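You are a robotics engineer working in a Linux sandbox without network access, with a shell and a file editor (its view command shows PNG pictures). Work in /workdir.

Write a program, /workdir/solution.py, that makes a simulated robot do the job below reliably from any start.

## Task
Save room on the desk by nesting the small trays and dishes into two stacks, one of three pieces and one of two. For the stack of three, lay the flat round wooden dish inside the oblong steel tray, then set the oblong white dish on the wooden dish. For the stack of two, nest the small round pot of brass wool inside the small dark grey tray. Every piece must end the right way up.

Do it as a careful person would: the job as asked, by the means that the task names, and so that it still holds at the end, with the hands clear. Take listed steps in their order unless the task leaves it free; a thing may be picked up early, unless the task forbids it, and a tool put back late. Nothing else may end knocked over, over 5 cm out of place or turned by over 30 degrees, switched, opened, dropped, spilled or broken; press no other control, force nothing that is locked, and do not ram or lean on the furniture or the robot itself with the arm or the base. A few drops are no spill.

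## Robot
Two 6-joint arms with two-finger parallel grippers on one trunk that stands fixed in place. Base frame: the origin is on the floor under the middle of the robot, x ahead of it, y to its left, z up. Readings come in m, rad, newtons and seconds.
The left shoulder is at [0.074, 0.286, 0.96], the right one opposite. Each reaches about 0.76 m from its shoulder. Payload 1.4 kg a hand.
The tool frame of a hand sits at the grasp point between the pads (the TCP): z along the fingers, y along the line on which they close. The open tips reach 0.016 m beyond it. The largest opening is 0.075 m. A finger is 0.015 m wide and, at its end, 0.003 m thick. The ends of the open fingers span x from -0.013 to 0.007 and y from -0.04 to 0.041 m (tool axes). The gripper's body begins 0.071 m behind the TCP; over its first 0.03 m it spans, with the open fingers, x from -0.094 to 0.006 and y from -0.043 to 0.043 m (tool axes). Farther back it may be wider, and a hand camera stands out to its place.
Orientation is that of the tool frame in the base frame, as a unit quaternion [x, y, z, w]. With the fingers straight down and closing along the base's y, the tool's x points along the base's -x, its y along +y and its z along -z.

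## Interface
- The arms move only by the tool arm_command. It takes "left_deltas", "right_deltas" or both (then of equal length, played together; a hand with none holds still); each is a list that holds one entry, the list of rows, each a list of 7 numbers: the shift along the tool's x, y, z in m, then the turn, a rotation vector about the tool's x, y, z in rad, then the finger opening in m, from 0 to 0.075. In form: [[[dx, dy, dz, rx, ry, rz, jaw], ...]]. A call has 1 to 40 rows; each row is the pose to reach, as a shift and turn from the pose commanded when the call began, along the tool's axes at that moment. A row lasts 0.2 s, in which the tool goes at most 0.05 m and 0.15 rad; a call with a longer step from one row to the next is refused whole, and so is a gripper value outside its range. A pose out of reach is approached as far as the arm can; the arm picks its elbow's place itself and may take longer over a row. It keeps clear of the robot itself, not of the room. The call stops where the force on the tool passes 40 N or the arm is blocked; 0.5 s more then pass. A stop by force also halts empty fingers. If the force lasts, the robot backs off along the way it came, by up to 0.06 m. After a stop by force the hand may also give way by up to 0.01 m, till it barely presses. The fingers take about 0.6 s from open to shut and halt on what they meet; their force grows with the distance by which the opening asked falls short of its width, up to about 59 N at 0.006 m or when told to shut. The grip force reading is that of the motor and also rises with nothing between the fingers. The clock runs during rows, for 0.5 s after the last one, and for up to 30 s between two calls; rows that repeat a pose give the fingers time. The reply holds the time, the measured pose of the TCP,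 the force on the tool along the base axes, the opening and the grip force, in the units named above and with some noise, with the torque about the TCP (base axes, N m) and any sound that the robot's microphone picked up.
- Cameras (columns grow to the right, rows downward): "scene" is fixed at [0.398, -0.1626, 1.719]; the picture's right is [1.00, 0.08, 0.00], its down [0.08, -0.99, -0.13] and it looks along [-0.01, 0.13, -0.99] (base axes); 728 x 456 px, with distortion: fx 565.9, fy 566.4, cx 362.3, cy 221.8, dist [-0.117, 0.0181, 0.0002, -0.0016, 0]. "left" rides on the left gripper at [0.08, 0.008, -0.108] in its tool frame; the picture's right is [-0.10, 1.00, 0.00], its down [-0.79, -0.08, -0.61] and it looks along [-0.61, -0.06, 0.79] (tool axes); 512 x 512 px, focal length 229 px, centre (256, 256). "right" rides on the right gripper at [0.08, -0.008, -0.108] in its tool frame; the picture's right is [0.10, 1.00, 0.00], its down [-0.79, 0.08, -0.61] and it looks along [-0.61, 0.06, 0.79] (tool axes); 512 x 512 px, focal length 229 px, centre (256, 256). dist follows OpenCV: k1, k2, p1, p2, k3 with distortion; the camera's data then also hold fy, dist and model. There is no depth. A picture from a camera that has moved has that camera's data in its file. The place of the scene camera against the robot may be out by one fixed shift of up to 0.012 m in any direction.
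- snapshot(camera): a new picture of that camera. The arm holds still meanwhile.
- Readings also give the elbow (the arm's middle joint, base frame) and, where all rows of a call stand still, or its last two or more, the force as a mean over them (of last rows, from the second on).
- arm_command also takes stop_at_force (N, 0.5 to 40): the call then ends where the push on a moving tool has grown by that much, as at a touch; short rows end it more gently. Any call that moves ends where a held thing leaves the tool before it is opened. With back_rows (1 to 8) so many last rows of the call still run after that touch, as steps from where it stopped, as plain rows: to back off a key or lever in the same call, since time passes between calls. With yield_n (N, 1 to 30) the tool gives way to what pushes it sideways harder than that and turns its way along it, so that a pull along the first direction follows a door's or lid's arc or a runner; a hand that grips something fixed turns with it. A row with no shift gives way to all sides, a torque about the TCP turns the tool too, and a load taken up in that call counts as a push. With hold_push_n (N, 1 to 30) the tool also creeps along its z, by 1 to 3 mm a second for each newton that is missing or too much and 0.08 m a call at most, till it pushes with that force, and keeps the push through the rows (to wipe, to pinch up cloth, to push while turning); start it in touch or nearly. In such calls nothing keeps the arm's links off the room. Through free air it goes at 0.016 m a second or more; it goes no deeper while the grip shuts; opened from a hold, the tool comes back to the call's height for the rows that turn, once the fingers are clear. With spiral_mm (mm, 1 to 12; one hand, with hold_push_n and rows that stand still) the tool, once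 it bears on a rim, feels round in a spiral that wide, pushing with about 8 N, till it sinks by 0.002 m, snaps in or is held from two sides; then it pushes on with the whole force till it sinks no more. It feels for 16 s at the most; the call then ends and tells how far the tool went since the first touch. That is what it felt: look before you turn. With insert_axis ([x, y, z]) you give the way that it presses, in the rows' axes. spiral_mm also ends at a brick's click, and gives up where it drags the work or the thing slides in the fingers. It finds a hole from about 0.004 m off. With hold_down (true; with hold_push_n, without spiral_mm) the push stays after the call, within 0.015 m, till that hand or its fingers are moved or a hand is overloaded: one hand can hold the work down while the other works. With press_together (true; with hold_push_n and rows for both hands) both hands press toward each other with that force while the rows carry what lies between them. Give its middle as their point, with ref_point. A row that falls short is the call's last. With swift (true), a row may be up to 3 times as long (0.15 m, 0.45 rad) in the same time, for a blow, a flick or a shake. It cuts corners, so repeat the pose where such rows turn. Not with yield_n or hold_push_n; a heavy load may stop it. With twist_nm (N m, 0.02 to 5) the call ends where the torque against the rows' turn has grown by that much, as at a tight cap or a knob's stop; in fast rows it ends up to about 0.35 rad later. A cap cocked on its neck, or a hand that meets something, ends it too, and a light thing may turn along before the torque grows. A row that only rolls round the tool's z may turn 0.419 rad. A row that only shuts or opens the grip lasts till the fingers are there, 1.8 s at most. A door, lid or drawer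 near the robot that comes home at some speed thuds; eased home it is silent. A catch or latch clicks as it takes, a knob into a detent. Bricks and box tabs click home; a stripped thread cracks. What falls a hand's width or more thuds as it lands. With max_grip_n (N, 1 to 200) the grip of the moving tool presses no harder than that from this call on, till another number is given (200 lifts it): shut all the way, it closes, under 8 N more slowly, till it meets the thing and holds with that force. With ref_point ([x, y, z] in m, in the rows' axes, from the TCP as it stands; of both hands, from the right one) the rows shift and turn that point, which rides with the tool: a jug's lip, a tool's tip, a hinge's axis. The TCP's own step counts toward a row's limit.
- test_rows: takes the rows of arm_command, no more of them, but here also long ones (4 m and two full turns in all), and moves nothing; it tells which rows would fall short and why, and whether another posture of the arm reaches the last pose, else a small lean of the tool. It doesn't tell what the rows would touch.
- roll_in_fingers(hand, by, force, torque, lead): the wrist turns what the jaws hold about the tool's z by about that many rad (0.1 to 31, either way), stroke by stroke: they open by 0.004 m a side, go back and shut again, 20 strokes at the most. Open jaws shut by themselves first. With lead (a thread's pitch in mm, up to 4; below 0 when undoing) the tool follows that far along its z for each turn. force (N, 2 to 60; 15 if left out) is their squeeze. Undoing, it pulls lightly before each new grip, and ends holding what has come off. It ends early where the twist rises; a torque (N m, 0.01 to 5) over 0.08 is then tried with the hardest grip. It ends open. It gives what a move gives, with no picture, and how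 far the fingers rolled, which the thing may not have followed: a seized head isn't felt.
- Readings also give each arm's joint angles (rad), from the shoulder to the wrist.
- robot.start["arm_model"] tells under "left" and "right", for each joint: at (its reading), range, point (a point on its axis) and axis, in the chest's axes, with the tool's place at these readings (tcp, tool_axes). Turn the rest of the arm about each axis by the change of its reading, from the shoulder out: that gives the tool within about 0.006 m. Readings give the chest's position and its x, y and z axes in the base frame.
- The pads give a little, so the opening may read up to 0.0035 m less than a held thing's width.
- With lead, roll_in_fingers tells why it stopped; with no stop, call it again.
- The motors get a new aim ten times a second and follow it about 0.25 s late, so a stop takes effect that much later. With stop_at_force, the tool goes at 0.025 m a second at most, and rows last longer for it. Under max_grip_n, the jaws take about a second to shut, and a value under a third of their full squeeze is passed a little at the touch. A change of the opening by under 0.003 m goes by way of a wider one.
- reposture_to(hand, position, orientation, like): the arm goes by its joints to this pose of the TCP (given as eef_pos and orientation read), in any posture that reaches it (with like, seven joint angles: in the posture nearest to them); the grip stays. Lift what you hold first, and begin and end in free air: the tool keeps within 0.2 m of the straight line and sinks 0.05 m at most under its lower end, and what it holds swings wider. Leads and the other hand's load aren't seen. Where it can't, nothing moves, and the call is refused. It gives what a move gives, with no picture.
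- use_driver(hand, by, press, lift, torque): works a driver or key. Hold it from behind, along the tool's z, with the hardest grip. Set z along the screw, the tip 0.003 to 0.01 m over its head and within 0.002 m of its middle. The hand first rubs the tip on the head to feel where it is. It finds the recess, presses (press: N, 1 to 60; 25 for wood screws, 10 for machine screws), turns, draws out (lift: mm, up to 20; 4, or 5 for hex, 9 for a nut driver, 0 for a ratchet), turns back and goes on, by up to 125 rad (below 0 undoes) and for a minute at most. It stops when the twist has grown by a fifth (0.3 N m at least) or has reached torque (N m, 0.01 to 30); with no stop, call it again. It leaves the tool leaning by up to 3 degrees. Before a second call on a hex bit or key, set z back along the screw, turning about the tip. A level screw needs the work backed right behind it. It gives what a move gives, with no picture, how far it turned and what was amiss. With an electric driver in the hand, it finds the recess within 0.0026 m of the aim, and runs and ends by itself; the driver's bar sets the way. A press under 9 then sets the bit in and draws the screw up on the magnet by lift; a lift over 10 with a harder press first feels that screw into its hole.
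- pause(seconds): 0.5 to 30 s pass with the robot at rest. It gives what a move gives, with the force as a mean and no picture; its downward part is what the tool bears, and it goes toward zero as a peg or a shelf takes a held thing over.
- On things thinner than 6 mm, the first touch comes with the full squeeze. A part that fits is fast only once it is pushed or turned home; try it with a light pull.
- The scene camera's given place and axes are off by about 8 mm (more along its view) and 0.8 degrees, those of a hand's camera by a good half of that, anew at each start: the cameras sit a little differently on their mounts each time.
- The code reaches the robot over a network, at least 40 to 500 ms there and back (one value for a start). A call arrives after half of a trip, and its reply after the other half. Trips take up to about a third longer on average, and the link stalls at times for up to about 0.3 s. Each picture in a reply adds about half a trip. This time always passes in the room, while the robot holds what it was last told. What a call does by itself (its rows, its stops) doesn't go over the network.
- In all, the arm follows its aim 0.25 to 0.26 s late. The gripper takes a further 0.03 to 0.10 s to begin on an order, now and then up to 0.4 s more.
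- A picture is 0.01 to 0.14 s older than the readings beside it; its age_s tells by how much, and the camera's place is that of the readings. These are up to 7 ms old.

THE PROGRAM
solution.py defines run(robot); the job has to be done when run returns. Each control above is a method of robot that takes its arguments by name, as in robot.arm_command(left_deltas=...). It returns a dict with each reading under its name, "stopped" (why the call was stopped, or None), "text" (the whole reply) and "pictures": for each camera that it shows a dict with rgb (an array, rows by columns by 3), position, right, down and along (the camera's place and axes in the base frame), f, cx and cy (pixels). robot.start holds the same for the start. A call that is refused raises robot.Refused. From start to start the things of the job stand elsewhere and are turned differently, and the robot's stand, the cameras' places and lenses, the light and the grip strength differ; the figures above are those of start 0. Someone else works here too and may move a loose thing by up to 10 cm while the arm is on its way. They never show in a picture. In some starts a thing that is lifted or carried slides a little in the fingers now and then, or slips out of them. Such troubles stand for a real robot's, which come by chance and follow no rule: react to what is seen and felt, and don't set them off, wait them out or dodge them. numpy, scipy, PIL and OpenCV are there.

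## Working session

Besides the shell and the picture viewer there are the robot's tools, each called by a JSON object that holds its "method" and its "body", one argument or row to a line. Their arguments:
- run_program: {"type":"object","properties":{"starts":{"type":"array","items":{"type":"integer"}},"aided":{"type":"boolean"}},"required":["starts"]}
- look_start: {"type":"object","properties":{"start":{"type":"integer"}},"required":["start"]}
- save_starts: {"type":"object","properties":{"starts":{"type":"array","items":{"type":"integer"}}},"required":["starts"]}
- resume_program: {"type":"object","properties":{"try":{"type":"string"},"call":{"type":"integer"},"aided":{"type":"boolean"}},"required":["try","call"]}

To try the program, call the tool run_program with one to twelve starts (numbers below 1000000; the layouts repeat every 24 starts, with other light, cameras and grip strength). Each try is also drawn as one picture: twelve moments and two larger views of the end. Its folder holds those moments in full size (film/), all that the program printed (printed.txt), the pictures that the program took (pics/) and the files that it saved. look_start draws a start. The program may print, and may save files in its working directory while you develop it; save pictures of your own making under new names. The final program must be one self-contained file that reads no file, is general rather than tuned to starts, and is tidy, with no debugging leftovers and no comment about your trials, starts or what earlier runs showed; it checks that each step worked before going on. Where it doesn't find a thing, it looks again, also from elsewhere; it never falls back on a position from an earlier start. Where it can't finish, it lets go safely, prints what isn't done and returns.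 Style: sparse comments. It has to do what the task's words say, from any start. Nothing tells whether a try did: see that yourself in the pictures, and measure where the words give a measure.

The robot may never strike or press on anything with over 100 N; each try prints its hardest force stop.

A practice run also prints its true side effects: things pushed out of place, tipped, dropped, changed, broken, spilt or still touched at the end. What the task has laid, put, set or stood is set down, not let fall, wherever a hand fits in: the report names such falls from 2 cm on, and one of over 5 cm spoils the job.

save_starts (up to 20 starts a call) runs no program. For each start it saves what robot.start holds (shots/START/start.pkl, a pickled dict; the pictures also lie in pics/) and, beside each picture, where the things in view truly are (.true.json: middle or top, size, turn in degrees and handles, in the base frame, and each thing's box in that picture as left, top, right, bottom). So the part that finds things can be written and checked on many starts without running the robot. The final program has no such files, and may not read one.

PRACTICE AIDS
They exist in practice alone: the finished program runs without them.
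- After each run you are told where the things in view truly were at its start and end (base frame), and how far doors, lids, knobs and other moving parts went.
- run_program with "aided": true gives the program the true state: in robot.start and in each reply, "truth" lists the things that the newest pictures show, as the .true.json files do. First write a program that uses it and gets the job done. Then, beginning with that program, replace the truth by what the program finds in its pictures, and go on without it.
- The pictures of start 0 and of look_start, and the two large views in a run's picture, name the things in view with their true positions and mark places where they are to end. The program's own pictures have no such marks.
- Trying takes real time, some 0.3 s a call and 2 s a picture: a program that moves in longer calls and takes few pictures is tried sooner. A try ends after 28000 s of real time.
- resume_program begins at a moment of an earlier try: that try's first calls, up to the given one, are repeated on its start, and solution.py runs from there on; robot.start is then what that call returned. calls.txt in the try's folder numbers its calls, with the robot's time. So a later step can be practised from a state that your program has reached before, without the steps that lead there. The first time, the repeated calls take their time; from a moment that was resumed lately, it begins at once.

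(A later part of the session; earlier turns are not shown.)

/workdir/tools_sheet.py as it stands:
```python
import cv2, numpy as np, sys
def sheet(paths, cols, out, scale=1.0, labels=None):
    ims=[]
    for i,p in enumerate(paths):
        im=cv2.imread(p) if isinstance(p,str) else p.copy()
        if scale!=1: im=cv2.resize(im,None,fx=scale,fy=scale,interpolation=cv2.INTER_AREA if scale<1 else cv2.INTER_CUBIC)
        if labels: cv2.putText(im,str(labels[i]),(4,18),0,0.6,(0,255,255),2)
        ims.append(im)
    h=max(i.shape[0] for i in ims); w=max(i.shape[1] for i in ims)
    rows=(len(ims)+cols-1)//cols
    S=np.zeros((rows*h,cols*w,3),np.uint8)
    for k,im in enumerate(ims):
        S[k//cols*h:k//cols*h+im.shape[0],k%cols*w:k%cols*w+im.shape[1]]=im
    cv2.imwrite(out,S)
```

```bash
cd /workdir; cat parts/p2_arm.py parts/p3_track.py
```

```text
# One finger in tool axes, with y counted outward from its inner face.
FINGER_EDGES = (((0.006, 0.0020, 0.016), (0.006, 0.0071, -0.0123), 8),
                ((0.006, 0.0071, -0.0123), (0.006, 0.0187, -0.04), 16),
                ((0.006, 0.0004, 0.016), (-0.0073, 0.0004, 0.016), 2),
                ((-0.0073, 0.0004, 0.016), (-0.027, 0.0004, -0.010), 14),
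                ((-0.027, 0.0004, -0.010), (-0.0357, 0.0004, -0.025), 6))
FINGER_HULLS = (np.array([[0.006, 0, 0.016], [-0.007, 0, 0.016], [0.006, 0.002, 0.016], [0.006, 0.007, -0.012],
                          [0.006, 0, -0.06], [-0.06, 0, -0.05]]),
                np.array([[0.006, 0.007, -0.012], [0.006, 0.023, -0.046], [0.006, 0.027, -0.06], [0.006, 0, -0.06],
                          [-0.03, 0, -0.012]]))
PALM = np.array([[x, y, z] for x in (0.008, -0.09) for y in (-0.062, 0.062) for z in (-0.056, -0.1)])
CAMERA = np.array([[0.097, y, -0.095] for y in (-0.03, -0.01, 0.01, 0.03)])
HAND = np.r_[PALM, CAMERA]
TIPS = np.array([[0.006, 0, 0.016], [-0.007, 0, 0.016]])
PAD = np.array([0, 0, 0.012])


def both_fingers(points, opening):
    return [(np.array(points) + [0, opening / 2, 0]) * [1, side, 1] for side in (1, -1)]


def hand_axes(yaw, tilt):
    """Fingers down, then tilted toward the heading yaw; they close across that heading."""
    return rot(UP * yaw) @ rot([0, np.pi - tilt, 0])


def edge_tensor(view):
    gy, gx = np.gradient(cv2.GaussianBlur(view.log, (0, 0), 0.7), axis=(0, 1))
    tensor = np.dstack([(gx * gx).mean(2), (gx * gy).mean(2), (gy * gy).mean(2)])
    return tensor / (tensor[..., :1] + tensor[..., 2:] + 0.04 ** 2)


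def find_mount(view, tensor, nominal):
    """The camera's pose in the tool frame, from the open fingers' edges, which stay put in all its pictures."""
    shares = [(np.arange(n)[:, None] + 0.7) / (n + 0.4) for _, _, n in FINGER_EDGES]
    points, ahead = (np.concatenate(both_fingers(np.concatenate(
        [np.add(a, np.subtract(b, a) * (t + extra)) for (a, b, _), t in zip(FINGER_EDGES, shares)]), OPEN))
        for extra in (0, 0.01))

    def project(local, twist):
        return view.pixels((local - nominal.p - twist[..., None, :3]) @ (rot(twist.reshape(-1, 6)[0, 3:]) @ nominal.R))

    def normals(twist):
        along = project(ahead, twist) - project(points, twist)
        return along[..., ::-1] * [-1, 1] / np.linalg.norm(along, axis=-1, keepdims=True)

    def response(uv, n):
        t = cv2.remap(tensor, uv.astype(np.float32), None, cv2.INTER_LINEAR)
        return t[..., 0] * n[..., 0] ** 2 + 2 * t[..., 1] * n[..., 0] * n[..., 1] + t[..., 2] * n[..., 1] ** 2

    twists = np.stack(np.meshgrid(*[np.arange(-0.015, 0.0151, 0.001)] * 3, 0, 0, 0), -1).reshape(-1, 6)
    twist = twists[np.argmax(response(project(points, twists), normals(twists)).mean(1))]
    stiffness = np.diag(np.repeat([0.005, 0.005], 3) ** -2.0)
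    for reach in (3, 2, 1.5, 1.5, 1.5):
        uv, n = project(points, twist), normals(twist)
        shifts = np.arange(-reach - 1, reach + 1.01, 0.25)
        strength = np.maximum(response(uv[:, None] + n[:, None] * shifts[:, None], n[:, None]), 1e-3)
        strength /= 1.02 - strength
        weight = strength ** 3 * np.exp(-0.5 * (shifts / reach) ** 2)
        miss = weight @ shifts / weight.sum(1)
        rows = np.stack([((project(points, twist + 1e-5 * e) - uv) * n).sum(1) for e in np.eye(6)], 1) * 1e5
        weight = np.minimum(strength.max(1), 1) ** 2 / (0.5 + miss ** 2)
        twist = twist + np.linalg.solve(stiffness + rows.T @ (rows * weight[:, None]),
                                        rows.T @ (weight * miss) - stiffness @ twist)
    return nominal.moved(twist)


class Arm:
    """One arm. Its poses are true ones: the readings, corrected by the errors that its camera reveals."""

    # Six joint offsets, a twist in tool axes and one in base axes.
    ERROR_SPREAD = np.repeat([0.015, 0.015, 0.0015, 0.02, 0.005, 0.035], 3)
    STRAIGHTEST = 0.45
    # Each joint's sag and its play against the motion, each with its growth as the upper arm leans out.
    SLACK = 0.001 * np.array([[0, 0, 3, 0], [0, -15, 11, 12], [-2, 12, 5, 5],
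                              [0, -4, 5, 0], [0, 0, 5, 0], [0, 0, 4, 0]])

    def __init__(self, robot, side):
        self.robot, self.side = robot, side
        model, chest = robot.start["arm_model"][side], np.array(robot.start["chest position"])
        self.real = np.linalg.norm(model["axis"], axis=1) > 0.5
        self.rest, self.limits, self.points, axes = (np.array(model[key])[self.real]
                                                     for key in ("at", "range", "point", "axis"))
        self.points += chest
        self.axes = axes / np.linalg.norm(axes, axis=1, keepdims=True)
        self.rest_pose = Pose(model["tcp"] + chest, nearest_rotation(np.array(model["tool_axes"]).T))
        self.error = np.zeros(len(self.ERROR_SPREAD))
        self.read(robot.start)
        self.aim, self.slack, self.jaw = self.q, self.SLACK.copy(), OPEN
        view = View(robot.start["pictures"][side])
        self.mount = self.nominal_mount = self.reading.inverse() @ view.pose
        self.finger_edges = [edge_tensor(view)]
        self.held, self.grip, self.travel = None, None, 0.0

    def read(self, reply):
        def value(name):
            return np.array(reply[f"{self.side}_{name}"], float)

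        self.reading = Pose(value("eef_pos"), Rotation.from_quat(value("orientation")).as_matrix())
        self.q, self.opening = value("joint angles")[self.real], float(value("opening"))

    def chain(self, q):
        """The tool's pose, and each joint's place and axis."""
        link, points, axes = Pose(np.zeros(3), np.eye(3)), [], []
        for point, axis, turn in zip(self.points, self.axes, rot(self.axes * (q - self.rest)[:, None])):
            points.append(link.place(point))
            axes.append(link.R @ axis)
            link = link @ Pose(point - turn @ point, turn)
        return link @ self.rest_pose, np.array(points), np.array(axes)

    @property
    def tool_offset(self):
        return self.chain(self.q)[0].inverse() @ self.reading @ Pose(self.error[6:9], rot(self.error[9:12]))

    @property
    def pose(self):
        return (self.chain(self.q + self.error[:6])[0] @ self.tool_offset).moved(self.error[12:])

    def error_effect(self):
        """The tool's twist for a change of each error."""
        tool, points, axes = self.chain(self.q + self.error[:6])
        return np.hstack([np.r_[np.cross(axes, tool.p - points).T, axes.T], block_diag(tool.R, tool.R), np.eye(6)])

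    def joints_for(self, target, margin=0.0):
        """Joint readings that bring the tool nearest to a pose, and whether it gets there."""
        goal = target.moved(-self.error[12:]) @ self.tool_offset.inverse()
        low, high = self.limits[:, 0] + margin, self.limits[:, 1] - margin
        low[2] = self.STRAIGHTEST + 2 * margin
        q = self.rest.copy()
        for _ in range(40):
            tool, points, axes = self.chain(q + self.error[:6])
            miss = tool.twist_to(goal) * [1, 1, 1, 0.1, 0.1, 0.1]
            if np.linalg.norm(miss) < 5e-5:
                return q, True
            slope = np.r_[np.cross(axes, tool.p - points).T, 0.1 * axes.T]
            for _ in range(2):
                step = np.linalg.solve(slope.T @ slope + 1e-5 * np.eye(6), slope.T @ miss)
                slope = slope * ~((q <= low) & (step < 0) | (q >= high) & (step > 0))
            before, q = q, np.clip(q + step * 0.5 / max(np.abs(step).max(), 0.5), low, high)
            if np.abs(q - before).max() < 1e-4:
                break
        return q, False

    def send(self, steps):
        rows = [[*step.p, *rotvec(step.R), self.jaw] for step in steps + steps[-1:]]
        reply = self.robot.arm_command(**{self.side + "_deltas": [np.array(rows).tolist()]})
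        self.read(reply)
        return reply

    def command(self, steps):
        reply = self.send(steps)
        trouble = reply["stopped"]
        if not trouble and "out of reach" in reply["text"]:
            trouble, away = "out of reach", np.array([0.4, self.reading.p[1], 1.05]) - self.reading.p
            self.send([upright(*0.02 * away @ self.reading.R / np.linalg.norm(away), 0)])
        if trouble:
            self.aim = self.q
            raise Setback(f"the {self.side} arm was stopped ({trouble})")

    def pace(self, twist, step):
        """The share of a move done at each row; near a straight elbow the hand follows only slow rows."""
        shares, pose = np.linspace(0, 1, 9), self.pose
        elbow = np.array([self.joints_for(pose.moved(twist * share))[0][2] for share in shares])
        even = max(np.linalg.norm(twist[:3]) / step, np.linalg.norm(twist[3:]) / 0.1, 0.1) * shares[1]
        rows = np.r_[0, np.cumsum(np.maximum(even, np.abs(np.diff(1 / np.sin(elbow / 2))) / 0.15))]
        return np.interp(np.linspace(0, rows[-1], int(rows[-1]) + 2), rows, shares)

    def move(self, target, step=0.03, free=True):
        """Go straight to a pose, aiming past it by the joints' sag and play; in free air, learn these."""
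        goal = self.joints_for(target)[0]
        way = np.clip((goal - self.q) / 0.004, -1, 1)
        before, after = ([1, q[1] - 0.7, 0, 0] + np.outer(way, [0, 0, 1, q[1] - 0.7]) for q in (self.q, goal))
        first, aim = self.q + (self.slack * before).sum(1), goal + (self.slack * after).sum(1)
        start, _, axes = self.chain(first)
        twist = start.twist_to(self.chain(aim)[0])
        turn = np.linalg.norm(twist[3:])
        if turn > 1.5 and twist[5] * ((aim - first) @ axes)[2] < 0:
            twist[3:] *= 1 - 2 * np.pi / turn  # the wrist has to go the long way round
        path = [self.chain(q)[0] for q in (self.aim, (self.aim + first) / 2)]
        path += [start.moved(twist * share) for share in self.pace(twist, step)]
        self.travel += np.linalg.norm(twist[:3]) + 0.2 * turn
        for i in range(0, len(path) - 1, 28):
            self.command([path[i].inverse() @ pose for pose in path[i + 1:i + 29]])
        self.aim = aim
        if np.linalg.norm(self.chain(goal)[0].p - self.chain(self.q)[0].p) > 0.03:
            self.aim = self.q
        elif free:
            self.slack += (goal - self.q)[:, None] * after * [0.35, 0.2, 0.2, 0.1]

    def settle(self, target, sideways):
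        for _ in range(4):
            self.move(target, step=0.01)
            miss = self.pose.twist_to(target)
            if np.hypot(*miss[:2]) < sideways and abs(miss[2]) < 0.0055:
                break

    def descend(self, target, near=0.0015, press=0.005):
        """Go down to a pose or onto what lies in the way, aiming deeper where friction holds the arm up."""
        extra = 0.0
        for _ in range(3):
            self.move(target.raised(-extra), step=0.006, free=False)
            short = self.pose.p[2] - target.p[2]
            if short < near or extra >= press:
                break
            extra = min(extra + short, press)

    def set_jaw(self, opening):
        self.jaw = opening
        self.command([upright(0, 0, 0, 0)])

    def wait(self):
        self.read(self.robot.pause(seconds=1.5))

    def view(self):
        view = View(self.robot.snapshot(camera=self.side)["pictures"][self.side])
        if self.opening > OPEN - 0.001 and len(self.finger_edges) < 5:
            self.finger_edges.append(edge_tensor(view))
            self.mount = find_mount(view, np.mean(self.finger_edges, 0), self.nominal_mount)
        view.pose = self.pose @ self.mount
        for part in [PALM] + [f for points in FINGER_HULLS for f in both_fingers(points, self.opening)]:
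            view.free *= view.shadow(self.pose.place(part))
        return view

    def links(self):
        """Rough hulls of the arm, which hide the desk from above."""
        tool, points, _ = self.chain(self.q)
        box = np.array([[x, y, z] for x in (-1, 1) for y in (-1, 1) for z in (-1, 1)])
        bones = [np.r_[a + 0.04 * box, b + 0.04 * box] for a, b in zip(points[1:], points[2:])]
        return bones + [tool.place(box * [0.11, 0.06, 0.055] + [0.01, 0, -0.115]),
                        tool.place(box * [0.03, 0.06, 0.04] + [-0.015, 0, -0.02])]


def variance(*spreads):
    return np.diag(np.concatenate(spreads) ** 2)


class Tracker:
    """One Kalman filter over the errors of both arms, of the scene camera and of each piece's pose."""

    SLID = variance([0.02, 0.02, 0.0002, 0.002, 0.002, 0.2])
    LOOSE = variance([0.006] * 3, [0.08] * 3)
    LEEWAY = variance([0.004, 0.004, 0.001, 0.01, 0.01, 0.05])
    GRIPPED = variance([0.003, 0.0006, 0.003], [0.015, 0.04, 0.015])
    JITTER = variance([0.0002] * 3, [0.0015] * 3)
    SURE = {kind: 0.4 if kind == "wood" else 0.55 for kind in SHAPES}
    YAWS = np.radians(np.arange(0, 180, 3))
    DRIFT = variance([0] * 12, [0.0015] * 3, [0.003] * 3)

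    def __init__(self, robot, arms):
        self.robot, self.arms = robot, arms
        blocks = {side: variance(arm.ERROR_SPREAD) for side, arm in arms.items()}
        blocks["scene"] = variance([0.009, 0.009, 0.012], [0.012] * 3)
        blocks.update({kind: self.SLID for kind in SHAPES})
        ends = np.cumsum([len(block) for block in blocks.values()])
        self.slots = {name: slice(end - len(blocks[name]), end) for name, end in zip(blocks, ends)}
        self.cov = block_diag(*blocks.values())
        self.scene_error = np.zeros(6)
        self.poses, self.handled = {}, set()

    def holder(self, kind):
        return next((arm for arm in self.arms.values() if arm.held == kind), None)

    def pose(self, kind):
        arm = self.holder(kind)
        return arm.pose @ arm.grip if arm else self.poses[kind]

    def put(self, kind, pose, cov):
        slot = self.slots[kind]
        self.poses[kind], self.cov[slot], self.cov[:, slot] = pose, 0, 0
        self.cov[slot, slot] = cov

    def view(self, camera):
        if camera == "scene":
            view = View(self.robot.snapshot(camera="scene")["pictures"]["scene"])
            view.pose = view.pose.moved(self.scene_error)
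            for arm in self.arms.values():
                for link in arm.links():
                    view.free *= view.shadow(link)
        else:
            arm, slot = self.arms[camera], self.slots[camera]
            view = arm.view()
            self.cov[slot, slot] += self.DRIFT * min(0.2 + arm.travel / 0.04, 3)
            arm.travel = 0.0
        view.find_desk_colour()
        return view

    def mask(self, view, kind):
        """Leaves out what the other pieces hide of this one."""
        mask, top = 1, hull(kind, self.pose(kind))[:, 2].max()
        for other in self.poses:
            pose = self.pose(other)
            around = outline_distance(other, *pose.inverse().place(self.pose(kind).p)[:2]) < 0
            below = self.pose(kind).p[2] > pose.p[2]
            corners = hull(other, pose)
            ahead = ((corners - view.pose.p) @ view.pose.R[:, 2]).min() > 0.01
            if other != kind and ahead and corners[:, 2].max() > top and not (around and below):
                mask = mask * view.shadow(corners, 1)
        return mask

    def share_in_view(self, view, kind, mask, wanted):
        points = outline(kind, self.pose(kind))[0]
        rays = points - view.pose.p
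        steep = -rays[:, 2] > (0.12 if wanted else 0.25) * np.linalg.norm(rays, axis=1)
        return (view.sample(view.project(points)[None], mask)[1][0] & steep & (rays @ view.pose.R[:, 2] > 0.02)).mean()

    def effects(self, camera, view, kinds):
        """The twists of the camera and of these pieces for a change of the state, and their covariance."""
        effects = np.zeros((6 + 6 * len(kinds), len(self.cov)))
        arm = self.arms.get(camera)
        effects[:6, self.slots[camera]] = twist_at(view.pose.p - arm.pose.p) @ arm.error_effect() if arm else np.eye(6)
        for i, kind in enumerate(kinds, 1):
            rows, holder = slice(6 * i, 6 * i + 6), self.holder(kind)
            effects[rows, self.slots[kind]] = np.eye(6)
            if holder:
                reach = self.pose(kind).p - holder.pose.p
                effects[rows, self.slots[holder.side]] = twist_at(reach) @ holder.error_effect()
        return effects, effects @ self.cov @ effects.T + block_diag(*[self.JITTER] * (1 + len(kinds)))

    def match_nearby(self, camera, view, kind, mask):
        pose = self.pose(kind)
        ray = pose.p - view.pose.p
        relative = np.c_[-twist_at(ray), np.eye(6)]
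        spread = np.sqrt(np.diag(relative @ self.effects(camera, view, [kind])[1] @ relative.T))
        radius = min(0.04, 0.01 + 3 * spread[:2].max() + 2 * spread[2] * np.hypot(*ray[:2]) / -ray[2])
        turns, sizes = min(int(spread[5] / 0.015) + 1, 4), min(int(2.2 * spread[2] / -ray[2] / 0.03 + 0.5), 3)
        return search(view, kind, pose, radius, 0.045 * np.arange(-turns, turns + 1),
                      1 + 0.03 * np.arange(-sizes, sizes + 1), mask)

    def measure(self, camera, view, matches, masks):
        """Fit the matched pieces, leaving out those that the picture does not bear out."""
        while matches:
            poses = {kind: self.pose(kind) for kind in matches}
            leeway = [self.LEEWAY * (not self.holder(kind)) for kind in matches]
            prior = self.effects(camera, view, list(matches))[1] + block_diag(0 * self.LEEWAY, *leeway)
            result = fit(view, poses, prior, matches, masks)
            good = [kind for kind in matches if result.quality[kind] > self.SURE[kind]]
            if len(good) == len(matches):
                return result
            matches = {kind: matches[kind] for kind in good}
        return None

    def absorb(self, camera, view, result):
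        kinds = list(result.quality)

        def agreement(extra=0):
            prior = self.effects(camera, view, kinds)[1] + extra
            return result.evidence @ np.linalg.solve(result.information + np.linalg.inv(prior), result.evidence)

        loose = [kind for kind in kinds if not self.holder(kind)]
        for _ in loose:
            options = [(agreement(block_diag(0 * cov, *[cov * (k == kind) for k in kinds])) - toll, kind, cov)
                       for kind in loose for cov, toll in ((self.SLID, 16), (self.LOOSE + self.SLID, 45))]
            gain, kind, cov = max(options, key=lambda option: option[0])
            if gain < agreement():
                break
            self.cov[self.slots[kind], self.slots[kind]] += cov
        effects, prior = self.effects(camera, view, kinds)
        after = np.linalg.inv(result.information + np.linalg.inv(prior))
        gain = self.cov @ effects.T @ np.linalg.inv(prior)
        change = gain @ after @ result.evidence
        self.cov = self.cov - gain @ (prior - after) @ gain.T
        self.cov = (self.cov + self.cov.T) / 2
        self.scene_error += change[self.slots["scene"]]
        for kind in self.poses:
            arm = self.holder(kind)
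            if arm:
                arm.grip = arm.pose.inverse() @ self.pose(kind).moved(change[self.slots[kind]])
            else:
                self.poses[kind] = self.poses[kind].moved(change[self.slots[kind]])
        for side, arm in self.arms.items():
            arm.error += change[self.slots[side]]
        view.pose = view.pose.moved(effects[:6] @ change)

    def look(self, camera, watched=(), sought=()):
        """Take a picture, update all estimates and return the pieces seen.

        Watched pieces count even when largely hidden; sought ones are looked for farther off as well.
        """
        for arm in self.arms.values():
            if arm.held:
                if is_round(arm.held):
                    arm.grip.p[1] = 0.0
                axes = block_diag(arm.pose.R, arm.pose.R)
                self.put(arm.held, self.pose(arm.held), axes @ self.GRIPPED @ axes.T)
        view = self.view(camera)
        masks = {kind: self.mask(view, kind) for kind in self.poses}
        matches = {}
        for kind in self.poses:
            wanted = kind in watched or kind in sought
            share = self.share_in_view(view, kind, masks[kind], wanted)
            near = camera == "scene" or np.linalg.norm(self.pose(kind).p - view.pose.p) < 0.45
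            if near and share > (0.25 if wanted else 0.6):
                match = self.match_nearby(camera, view, kind, masks[kind])
                if match.score > 0.2 * share:
                    matches[kind] = match
                elif kind in watched:
                    matches[kind] = Match(0.0, self.pose(kind), 1.0)
        result = self.measure(camera, view, matches, masks)
        seen = list(result.quality) if result else []
        if result:
            self.absorb(camera, view, result)
        for kind in sought:
            if kind not in seen and self.seek(camera, view, kind, seen):
                seen.append(kind)
        return seen

    def resting(self, kind, pose):
        """How a piece that drops here comes to lie on the desk and on the other pieces."""
        level, supports = levelled(pose), [RIMS[kind][0] * [1, 1, 0]]
        for other in self.poses:
            if other != kind and not self.holder(other):
                beneath = level.inverse() @ self.pose(other)
                rim = outline(other, beneath)[0]
                inside = outline_distance(other, *beneath.inverse().place(supports[0]).T[:2]) < 0
                supports += [rim[outline_distance(kind, *rim.T[:2]) < -0.002], supports[0][inside] + FLOOR * UP]
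        x, y, z = np.vstack(supports).T
        along, across, height = linprog([0, 0, 1], -np.c_[x, y, np.ones_like(x)], -z, bounds=(None, None)).x
        return level @ Pose(height * UP, rot(np.arctan([across, -along, 0])))

    def candidates(self, camera, view, kind, mask):
        """Poses at which a piece may lie; one that was handled may have dropped onto another."""
        handled, areas = kind in self.handled, []
        if kind in self.poses:
            areas.append((self.poses[kind].p[:2], 0.135))
        if camera == "scene":
            areas.append(((0.47, -0.03), 0.38))
        elif not areas:
            areas.append((self.arms[camera].pose.p[:2], 0.2))
        for (centre, radius), height in product(areas, (0, 0.01, 0.02) if handled else (0,)):
            match = search(view, kind, upright(*centre, DESK + height, 0), radius, self.YAWS, mask=mask)
            if match.score > (0.15 if handled else 0.25):
                yield self.resting(kind, match.pose) if handled else match.pose

    def seek(self, camera, view, kind, seen=()):
        """Search widely for a piece, away from the pieces already seen."""
        handled, mask = kind in self.handled, 1
        for other in seen:
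            may_hold_it = handled or (is_round(kind) and SHAPES[other].length > SHAPES[kind].length)
            if self.holder(other) or not may_hold_it:
                mask = mask * view.shadow(hull(other, self.pose(other)), 0)
        poses, cov, spread = dict(self.poses), self.cov.copy(), self.SLID + self.LOOSE * handled
        best, quality = None, self.SURE[kind] + (0.1 if camera == "scene" else 0.15)
        for guess in list(self.candidates(camera, view, kind, mask)):
            self.put(kind, guess, spread)
            if self.share_in_view(view, kind, mask, False) > 0.6:
                result = self.measure(camera, view, {kind: self.match_nearby(camera, view, kind, mask)}, {kind: mask})
                if result and result.quality[kind] > quality:
                    best, quality = (guess, result), result.quality[kind]
        self.poses, self.cov = poses, cov
        if best:
            self.put(kind, best[0], spread)
            self.absorb(camera, view, best[1])
        return best is not None
```

```bash
cd /workdir; cat parts/p4_job.py; cat vs.py; cat exp/dev.py; cat sm.sh; cat exp/rp.py
```

```text
STEPS = {"wood": "steel", "white": "steel", "pot": "grey"}
TIP_HEIGHT = {"wood": -0.002, "white": 0.007, "pot": 0.0105}
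HELD_WIDTH = {"wood": (0.051, 0.061), "white": (0.0008, 0.0045), "pot": (0.050, 0.059)}
TRIES = 7
PARKED = {"left": Pose([0.3, 0.42, 1.0], hand_axes(0.3, 0)), "right": Pose([0.3, -0.45, 0.98], hand_axes(-0.3, 0))}
VANTAGES = (("left", 0.36, 0.1), ("right", 0.38, -0.15), ("right", 0.54, -0.24), ("left", 0.52, 0.06))
MIDDLE = upright(0.4, 0.0, DESK, 0)
BEAM_FRONT, BEAM_TOP = 0.18, 0.885  # the robot's own cross-beam, with a margin
AWKWARD = 2.4
SWINGS = np.radians([0, -15, 15, -30, 30, -45, 45, -65, 65])

Plan = namedtuple("Plan", "cost arm grip style spot")


def grip_on(kind, yaw, tilt, wall):
    """A piece's pose in the tool frame: round ones are held across, the white dish by one long wall."""
    axes, s = hand_axes(yaw, tilt), SHAPES[kind]
    p = [0, wall * (s.width - s.wall) / 2, 0] - axes @ PAD
    p[2] = TIP_HEIGHT[kind] - (TIPS @ axes.T)[:, 2].min()
    return Pose(p, axes).inverse()


def jaw_for(kind):
    return SHAPES[kind].width + 0.013 if is_round(kind) else 0.03


def holds(arm, kind):
    return HELD_WIDTH[kind][0] < arm.opening < HELD_WIDTH[kind][1]


def backed(pose, distance):
    """Drawn back, half along the fingers and half upward."""
    return Pose(pose.p + distance * (UP - pose.R[:, 2]) / 2, pose.R)


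def beside(pose, distance):
    return Pose(pose.p + distance * pose.R[:, 1], pose.R)


def shifted(kind, before, after):
    change = before.twist_to(after)
    return np.linalg.norm(change[:2]) > 0.012 or (not is_round(kind) and abs(wrap(change[5], np.pi)) > 0.1)


class Planner:
    """Chooses the arm and the grip from where the pieces stand."""

    def __init__(self, arms, tracker):
        self.arms, self.tracker = arms, tracker
        self.tried, self.homes = Counter(), {}

    def seat(self, kind, grip, turn, spot=None):
        """Where a piece comes to rest in its tray, or on a spot of the desk.

        The white dish is a touch longer than the tray's opening: the end under the hand camera goes down
        onto the wooden dish and the other end lies on the rim.
        """
        middle = levelled(spot or self.tracker.pose(STEPS[kind])) @ upright(0, 0, 0, turn)
        if spot or is_round(kind):
            return middle.raised(0 if spot else FLOOR)
        end, wall = np.sign(grip.R[0, 0]), np.sign(grip.inverse().p[1])
        return middle @ Pose([-0.005 * end, -0.0005 * wall, 0.0143], rot([0, 0.105 * end, 0]))

    def crowding(self, tool, opening, kinds):
        """How far the fingers and the camera come within a safe margin of these pieces' walls."""
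        edge = np.array([np.add(a, np.subtract(b, a) * t) for a, b, _ in FINGER_EDGES for t in (0, 0.25, 0.5, 0.75)])
        points = tool.place(np.vstack(both_fingers(edge, opening) + [CAMERA]))
        worst = 0.0
        for kind in kinds:
            x, y, z = self.tracker.pose(kind).inverse().place(points).T
            s = SHAPES[kind]
            gap = np.maximum(np.abs(outline_distance(kind, x, y) + s.wall / 2) - s.wall / 2, z - s.height)
            worst = max(worst, 0.008 - gap.min())
        return worst

    @staticmethod
    def strain(arm, tool, margin=0.04):
        """A cost for reaching down to a pose; infinite where the arm can't."""
        costs = []
        if tool.place(HAND)[:, 2].min() < DESK + 0.006:
            return np.inf
        for pose in (tool, tool.raised(0.05)):
            q, reached = arm.joints_for(pose, margin)
            hand = arm.chain(q)[0].place(HAND)
            gap = hand[hand[:, 2] < BEAM_TOP, 0].min(initial=1) - BEAM_FRONT
            if not reached or gap < 0:
                return np.inf
            room = np.minimum(q - arm.limits[:, 0], arm.limits[:, 1] - q).min()
            costs.append(1.5 * ramp(q[2], 0.95, 0.5) ** 2 + ramp(room, 0.25, 0) + 0.1 * abs(q[5])
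                         + 0.2 * abs(q[4] - np.pi / 2) + 0.5 * ramp(gap, 0.025, 0))
        return max(costs)

    @staticmethod
    def bearing(arm, pose):
        """The heading from the shoulder to a pose, in that pose's axes."""
        return np.arctan2(*(pose.p - arm.points[0])[1::-1]) - pose.yaw

    def best_turn(self, arm, kind, grip, spot=None, margin=0.04):
        """The cost of putting down a piece so held, and its turn against its tray or spot."""
        others = [other for other in self.tracker.poses
                  if other != kind and (spot or STEPS[kind] not in (other, STEPS.get(other)))]
        opening = SHAPES[kind].width + 0.003 if is_round(kind) else 0.01

        def cost(turn):
            tool = self.seat(kind, grip, turn, spot) @ grip.inverse()
            tight = self.crowding(tool, opening, [STEPS[kind]]) if is_round(kind) else 0
            return self.strain(arm, tool, margin) + 120 * tight + 200 * self.crowding(tool, opening, others)

        turns = self.bearing(arm, spot or self.tracker.pose(STEPS[kind])) + SWINGS - grip.inverse().yaw - np.pi
        return min((cost(turn), turn) for turn in (turns if is_round(kind) else (0, np.pi)))

    def best_plan(self, kind, arms, piece=None, spot=None):
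        piece, plans = piece or self.tracker.pose(kind), [Plan(np.inf, None, None, None, None)]
        others = [other for other in self.tracker.poses if other != kind]
        for arm in arms:
            if is_round(kind):
                families = [(self.bearing(arm, piece) + SWINGS, 0)]
            else:
                families = [([yaw], wall) for yaw in (0, np.pi) for wall in (-1, 1)]
            for tilt in np.radians([-15, 0, 8, 15, 22, 28, 34, 38, 42, 46, 50]):
                for family, (yaws, wall) in enumerate(families):
                    def pick_cost(yaw):
                        tool = piece @ grip_on(kind, yaw, tilt, wall).inverse()
                        askew = 4 * abs(tool.R[2, 1]) * is_round(kind)
                        return self.strain(arm, tool) + 200 * self.crowding(tool, jaw_for(kind), others) + askew

                    cost, yaw = min((pick_cost(yaw), yaw) for yaw in yaws)
                    if cost < np.inf:
                        grip, style = grip_on(kind, yaw, tilt, wall), (kind, arm.side, tilt, family)
                        cost += self.best_turn(arm, kind, grip, spot)[0] + 1.5 * abs(tilt) + 2 * tilt ** 2
                        plans.append(Plan(cost + 0.3 * self.tried[style], arm, grip, style, spot))
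        return min(plans, key=lambda plan: plan.cost)

    def bare_spot(self, kind):
        """A spot of the desk with nothing on it that both arms reach, or None."""
        points, colour, bare = self.tracker.view("scene").top_down(MIDDLE, 0.18, 0.002)
        bare &= np.hypot(*np.gradient(cv2.GaussianBlur(colour.mean(2), (0, 0), 1))) < 0.04
        for other, pose in self.tracker.poses.items():
            bare &= outline_distance(other, *np.moveaxis(pose.inverse().place(points), -1, 0)[:2]) > 0
        room = 0.002 * cv2.distanceTransform(np.pad(bare, 1).astype(np.uint8), cv2.DIST_L2, 5)[1:-1, 1:-1]
        spots = points[room > SHAPES[kind].length / 2 + 0.025]
        nearest = min(spots, key=lambda p: np.linalg.norm(p - MIDDLE.p), default=None)
        return None if nearest is None else upright(*nearest, self.tracker.pose(kind).yaw)

    def choose(self, kind):
        """Straight to the tray, or, where that is awkward, first to a spot from which the other arm goes on."""
        arms = list(self.arms.values())
        plan = self.best_plan(kind, arms)
        spot = self.bare_spot(kind) if plan.cost > AWKWARD else None
        if spot:
            first, second = self.best_plan(kind, arms, spot=spot), self.best_plan(kind, arms, piece=spot)
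            if max(first.cost, second.cost) + 0.6 < plan.cost:
                return first
        return plan

    def refuge(self, arm):
        """Where a piece just taken can be put back: if in reach, where it last lay flat on the desk."""
        kind, pose = arm.held, self.tracker.pose(arm.held)
        if kind not in self.homes or pose.p[2] < DESK + 0.002:
            self.homes[kind] = pose
            return pose
        cost, turn = self.best_turn(arm, kind, arm.grip, self.homes[kind])
        return self.seat(kind, arm.grip, turn, self.homes[kind]) if cost < np.inf else pose

    def carry_height(self, kind, goal):
        """For the piece's underside: low, yet clear of the pieces on the way."""
        way, tops = np.linspace(self.tracker.pose(kind).p, goal.p, 20), [DESK + 0.021]
        for other, pose in self.tracker.poses.items():
            gap = outline_distance(other, *pose.inverse().place(way).T[:2]).min() - SHAPES[kind].length / 2
            if other != kind and gap < 0.015:
                tops.append(hull(other, pose)[:, 2].max())
        return max(tops) + 0.013
import sys,glob,cv2
sys.path.insert(0,'.')
from tools_sheet import sheet
# usage: vs.py run n n n ... [-c x0,y0,x1,y1] [-k cols] [-s scale]
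a=sys.argv[1:]; opt={'-c':'0,200,1024,800','-k':'2','-s':'0.6'}
for k in list(opt):
    if k in a: i=a.index(k); opt[k]=a[i+1]; del a[i:i+2]
x0,y0,x1,y1=map(int,opt['-c'].split(',')); ims=[];lab=[]; run=None
for n in a:
    if ':' in n: run,n=n.split(':')
    f=glob.glob(f'runs/{run}*/v{int(n):03d}_*.jpg')[0]; im=cv2.imread(f)
    ims.append(cv2.resize(im,(x1-x0,y1-y0),interpolation=cv2.INTER_AREA) if f.endswith('_s.jpg') else im[y0:y1,x0:x1]); lab.append(f[5:-4])
sheet(ims,int(opt['-k']),'viz/a.jpg',float(opt['-s']),lab)


# ---- development wrapper ----
import pickle, os, time, traceback
NAMES={'wood':'small wooden dish','steel':'steel rod tray','white':'weighing dish','pot':'brass wool tip cleaner','grey':'small grey tray'}
DEV=dict(n=0,calls=[],truth={},quality={},view=None,rgb=None,last=None)
def say(*a): print('%3d'%DEV['n'],*a,file=open('say.txt','a'))
def mm(v): return '('+','.join('%.1f'%(x*1e3) for x in v)+')'
def dg(v): return '('+','.join('%.1f'%np.degrees(x) for x in v)+')'
class Recorder:
    def __init__(s,robot): s.robot=robot; s.start=robot.start; s.Refused=robot.Refused; s.note(robot.start)
    def note(s,r):
        if r.get('pictures'):
            DEV['truth']={k:t for t in r.get('truth',[]) for k,n in NAMES.items() if t['name']==n}
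            for k,t in DEV['truth'].items():
                o=DEV.setdefault('old',{}).setdefault(k,t); d=np.subtract(t['centre'],o['centre']); y=wrap(t['yaw']-o['yaw'],360)
                held='job' in DEV and (DEV['job'].tracker.holder(k) or k in DEV.get('was',()))
                if held: DEV['old'][k]=t
                elif np.linalg.norm(d)>0.0025 or (abs(y)>2 and not is_round(k)): say('MOVED',k,mm(d),'%.0f'%y,'T',t['tilt']); DEV['old'][k]=t
    def __getattr__(s,name):
        def call(**kw):
            r=getattr(s.robot,name)(**kw); DEV['n']+=1; DEV['calls'].append((name,kw,r)); s.note(r)
            if name=='snapshot': DEV['rgb']=r['pictures'][kw['camera']]['rgb']
            if name=='arm_command':
                DEV['last']=r
                if r['stopped']: say('STOPPED',r['stopped'])
                for k in r:
                    if 'sound' in k or 'short' in k or 'hear' in k: say('NOTE',k,r[k])
            return r
        return call
def _wrap(cls,name,after=None,before=None):
    f=getattr(cls,name)
    def g(*a,**k):
        if before: before(*a,**k)
        r=f(*a,**k)
        if after: after(r,*a,**k)
        return r
    setattr(cls,name,g)
def _moved(r,arm,target,*a,**k):
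    m=target.twist_to(arm.pose); L=DEV['last']
    say('  move',arm.side[0],'to',mm(target.p-UP*DESK),'err',mm(m[:3]),dg(m[3:]),'e%.2f'%arm.q[2],'F',L[arm.side+'_force'],'open %.1f'%(arm.opening*1e3),'' if k.get('free',True) else 'contact')
_wrap(Arm,'move',_moved)
_wrap(Arm,'set_jaw',lambda r,arm,o,*a,**k: say('  jaw',arm.side[0],'%.1f'%(o*1e3),'-> %.1f'%(arm.opening*1e3),DEV['last'][arm.side+'_finger_force'],'F',DEV['last'][arm.side+'_force'],'z %.1f'%((arm.pose.p[2]-DESK)*1e3)))
_wrap(Tracker,'view',lambda r,*a: (DEV.update(view=r),DEV['quality'].clear()))
_wrap(Tracker,'absorb',lambda r,tr,c,v,res: DEV['quality'].update(res.quality))
def _looked(seen,tr,camera,watched=(),sought=()):
    wanted=list(watched)+list(sought)
    v=DEV['view']; im=(255*(DEV['rgb'][...,::-1]/255.)**0.7).astype('uint8'); im=cv2.resize(im,None,fx=2,fy=2,interpolation=cv2.INTER_CUBIC)
    for k in tr.poses:
        P=outline(k,tr.pose(k),v.pose.p)[0]
        if ((P-v.pose.p)@v.pose.R[:,2]).min()>0.02:
            for u in (v.project(P)+0.5)*2-0.5:
                if np.abs(u).max()<3000: cv2.circle(im,np.round(u).astype(int),1,(0,255,0) if k in seen else (0,0,255),-1)
    cv2.imwrite('v%03d_%s.jpg'%(DEV['n'],camera[0]),im)
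    out=[]
    for k in SHAPES:
        t=DEV['truth'].get(k)
        if k in seen and (k in wanted or tr.holder(k) or tr.pose(k).p[2]>DESK+0.001):
            p=tr.pose(k); s='%s q%.2f z%.1f l%.1f'%(k,DEV['quality'].get(k,0),(p.p[2]-DESK)*1e3,np.degrees(p.lean))
            if t: s+=' e'+mm(p.place(UP*SHAPES[k].height/2)-t['centre'])+('' if is_round(k) else '%.1f'%np.degrees(wrap(p.yaw-np.radians(t['yaw']),np.pi)))+' T%s'%t['tilt']
            if tr.holder(k): s+=' grip'+mm(tr.holder(k).grip.p)
            out.append(s)
        elif k in seen: out.append(k)
        elif k in wanted: out.append(k+' MISSING')
    say('look',camera[0],'|'.join(out))
def _pre(tr,camera,watched=(),sought=()):
    P=lambda p: None if p is None else (p.p.copy(),p.R.copy())
    DEV.setdefault('looks',[]).append(dict(n=DEV['n']+1,camera=camera,watched=list(watched),sought=list(sought),handled=set(tr.handled),cov=tr.cov.copy(),scene=tr.scene_error.copy(),poses={k:P(p) for k,p in tr.poses.items()},
        arms={s:dict(q=x.q,opening=x.opening,held=x.held,travel=x.travel,error=x.error.copy(),reading=P(x.reading),grip=P(x.grip),mount=P(x.mount)) for s,x in tr.arms.items()}))
_wrap(Tracker,'look',_looked,_pre)
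def _plan(p,pl,kind,arms,piece=None,spot=None):
    say('PLAN',kind,'from spot' if piece else 'to spot '+mm(spot.p[:2]) if spot else '',*((p.arm.side,'tilt %.0f'%np.degrees(p.style[2]),'family',p.style[3],'cost %.2f'%p.cost) if p.arm else ['NONE']))
_wrap(Planner,'best_plan',_plan)
def _seated(r,job,kind,slack=0):
    if slack and r: return
    p=job.in_tray_axes(kind); T=DEV['truth']; s=''
    if kind in T and STEPS[kind] in T:
        a,b=T[kind],T[STEPS[kind]]; s='true '+mm(upright(*b['centre'][:2],DESK,np.radians(b['yaw'])).inverse().place(np.array(a['centre'])-UP*SHAPES[kind].height/2))+' tilt %s'%a['tilt']
    say('SEATED' if r else 'UNSEATED',kind,mm(p.p),dg(p.R[2,:2]),'' if is_round(kind) else 'yaw %.1f'%np.degrees(wrap(p.yaw,np.pi)),s)
_wrap(Job,'seated',_seated)
def _sought(r,tr,camera,view,kind,seen=()):
    if kind in tr.handled:
        t=DEV['truth'].get(kind); p=tr.poses.get(kind)
        say('SEEK',camera[0],kind,*(['q%.2f z%.1f l%.0f'%(DEV['quality'][kind],(p.p[2]-DESK)*1e3,np.degrees(p.lean)),'e'+mm(p.place(UP*SHAPES[kind].height/2)-t['centre'])+' T%s'%t['tilt'] if t else ''] if r else ['none', 'T%s'%t['tilt'] if t else 'unseen']))
_wrap(Tracker,'seek',_sought)
_wrap(Job,'__init__',lambda r,job,*a: DEV.update(job=job))
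_print=print
def print(*a,**k):
    if 'file' not in k: say('PRINT',*a)
    _print(*a,**k)
_run=run
def run(robot):
    try: _run(Recorder(robot))
    except Exception: say(traceback.format_exc()); print(traceback.format_exc()[-300:])
    finally: pickle.dump(dict(start=robot.start,calls=DEV['calls'],looks=DEV.get('looks')),open('rec.pkl','wb'))
#!/bin/sh
# summary of runs
for d in runs/$1*; do echo "== ${d#runs/}"; grep -E "SEEK|PLAN|SEATED|PRINT|MOVED|STOP|Trace|Error|NOTE" $d/say.txt | awk '/PLAN/{k=$3$4$5$6; if(k==last)next; last=k} / SEATED/{if($3==ls){print; ls=""} else ls=$3; next} {print}' | sed -E 's/ family [0-9]//; s/  */ /g; s/ cost / c/; s/PLAN //; s/SEATED/S/; s/ yaw [-0-9.]*//; s/\) \([^)]*\) true/) true/; s/\.0([,)])/\1/g; s/ tilt / t/g; s/PRINT //' | cut -c1-120 | head -${N:-24} | tr '\n' ';' ; echo; done
# replay looks: rp.py run first last [code]
exec(open('exp/lib.py').read())
Q={}; TW=[]
_abs=Tracker.absorb
def absorb(s,c,v,r): Q.update(r.quality); TW.append(r.twist[:6]); _abs(s,c,v,r)
Tracker.absorb=absorb
D=pickle.load(open(glob.glob('runs/'+sys.argv[1]+'*/rec.pkl')[0],'rb')); rb=Fake(D['start']); first,last=int(sys.argv[2]),int(sys.argv[3]); EXTRA=[]; SHOW=[]; BOX=(100,50,420,400); SCALE=0.5; FITS=[]
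_fit=fit
def fit(view,poses,prior,matches,masks):
    r=_fit(view,poses,prior,matches,masks); FITS.append((view,view.pose,poses,masks,matches,r)); return r
if len(sys.argv)>4: exec(sys.argv[4])
arms={s:Arm(rb,s) for s in('left','right')}; tr=Tracker(rb,arms); started=False; ims=[]
for L in D['looks']:
    if not first<=L['n']<=last: continue
    if not started:
        tr.cov=L['cov'].copy(); tr.scene_error=L['scene'].copy(); tr.poses={k:Pose(*p) for k,p in L['poses'].items()}
    for s,a in arms.items():
        x=L['arms'][s]
        a.travel=x.get('travel',0.03)
        if not started: a.error=x['error'].copy(); a.finger_edges=[0]*9
        a.q,a.opening,a.reading,a.mount=x['q'],x['opening'],Pose(*x['reading']),Pose(*D['looks'][-1]['arms'][s]['mount'])
        if a.held and not x['held']: k=a.held; a.held=None; tr.put(k,Pose(*L['poses'][k]),Tracker.LOOSE)
        if x['held'] and not a.held: a.held,a.grip=x['held'],Pose(*x['grip'])
    started=True; r=D['calls'][L['n']-1][2]; rb.snapshot=lambda camera: r; Q.clear(); TW.clear(); FITS.clear(); c=L['camera']; T={k:t for t in r.get('truth',[]) for k,n in NAMES.items() if t['name']==n}; t=time.time()
    before=arms[c].pose if c in arms else None
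    L['wanted']=L.get('wanted') or L.get('watched',[])+L.get('sought',[]); tr.handled=L.get('handled',set())
    for k in list(tr.poses):
        if k not in L['poses']: del tr.poses[k]
    seen=tr.look(c,L.get('watched',L['wanted'])+[k for k in EXTRA if k in tr.poses],L.get('sought',[]))
    def err(k): return '' if k not in T else '(%.1f,%.1f,%.1f%s)'%(*((tr.pose(k).place(UP*SHAPES[k].height/2)-T[k]['centre'])*1e3),'' if is_round(k) else ',%.1f'%np.degrees(wrap(tr.pose(k).yaw-np.radians(T[k]['yaw']),np.pi)))
    d=before.twist_to(arms[c].pose) if before else np.zeros(6)
    print(L['n'],c[0],'%.1fs'%(time.time()-t),(d[:3]*1e3).round(1),np.degrees(d[3:]).round(1),' '.join('%s %.2f%s'%(k[:2],Q[k],err(k)) for k in seen),'MISS' if set(L['wanted'])-set(seen) else '')
    if L['n'] in SHOW and FITS:
        v,p0,poses,masks,matches,res=FITS[0]; v.pose=p0.moved(res.twist[:6]); K=4
        im=cv2.resize((255*(r['pictures'][c]['rgb'][...,::-1]/255.)**0.7).astype('uint8'),None,fx=K,fy=K,interpolation=cv2.INTER_CUBIC)
        print('   first fit',{k:(round(q,2),round(matches[k].score,2),matches[k].scale) for k,q in res.quality.items()},(res.twist.reshape(-1,6)*1e3).round(1).tolist())
        for i,k in enumerate(poses,1):
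            P=poses[k].moved(res.twist[6*i:6*i+6]); px=lambda u: np.round((u+0.5)*K-0.5).astype(int)
            for u in v.project(outline(k,P,v.pose.p)[0]): cv2.circle(im,px(u),2,(255,128,0),-1)
            pts,tg,ac,st=find_edges(v,k,P,2,masks[k])
            for u,w,a in zip(tg,st,v.project(pts)): cv2.circle(im,px(u),3,(0,255,0) if w>0.5 and np.linalg.norm(u-a)<1.2 else (0,0,255),-1)
        ims.append((im[BOX[1]*K:BOX[3]*K,BOX[0]*K:BOX[2]*K],str(L['n'])))
if 0:
  for s,a in arms.items(): print(s,np.degrees(a.error[:6]).round(1),(a.error[6:9]*1e3).round(1),np.degrees(a.error[9:12]).round(1),(a.error[12:]*1e3).round(1))
if ims: sheet([i for i,_ in ims],min(3,len(ims)),'viz/a.jpg',SCALE,[l for _,l in ims])
```

```bash
cd /workdir; python vs.py 024_start23:115 118 138 163 166 176 -c 0,100,1024,900 -k 3 -s 0.5
```

```text
(no output)
```

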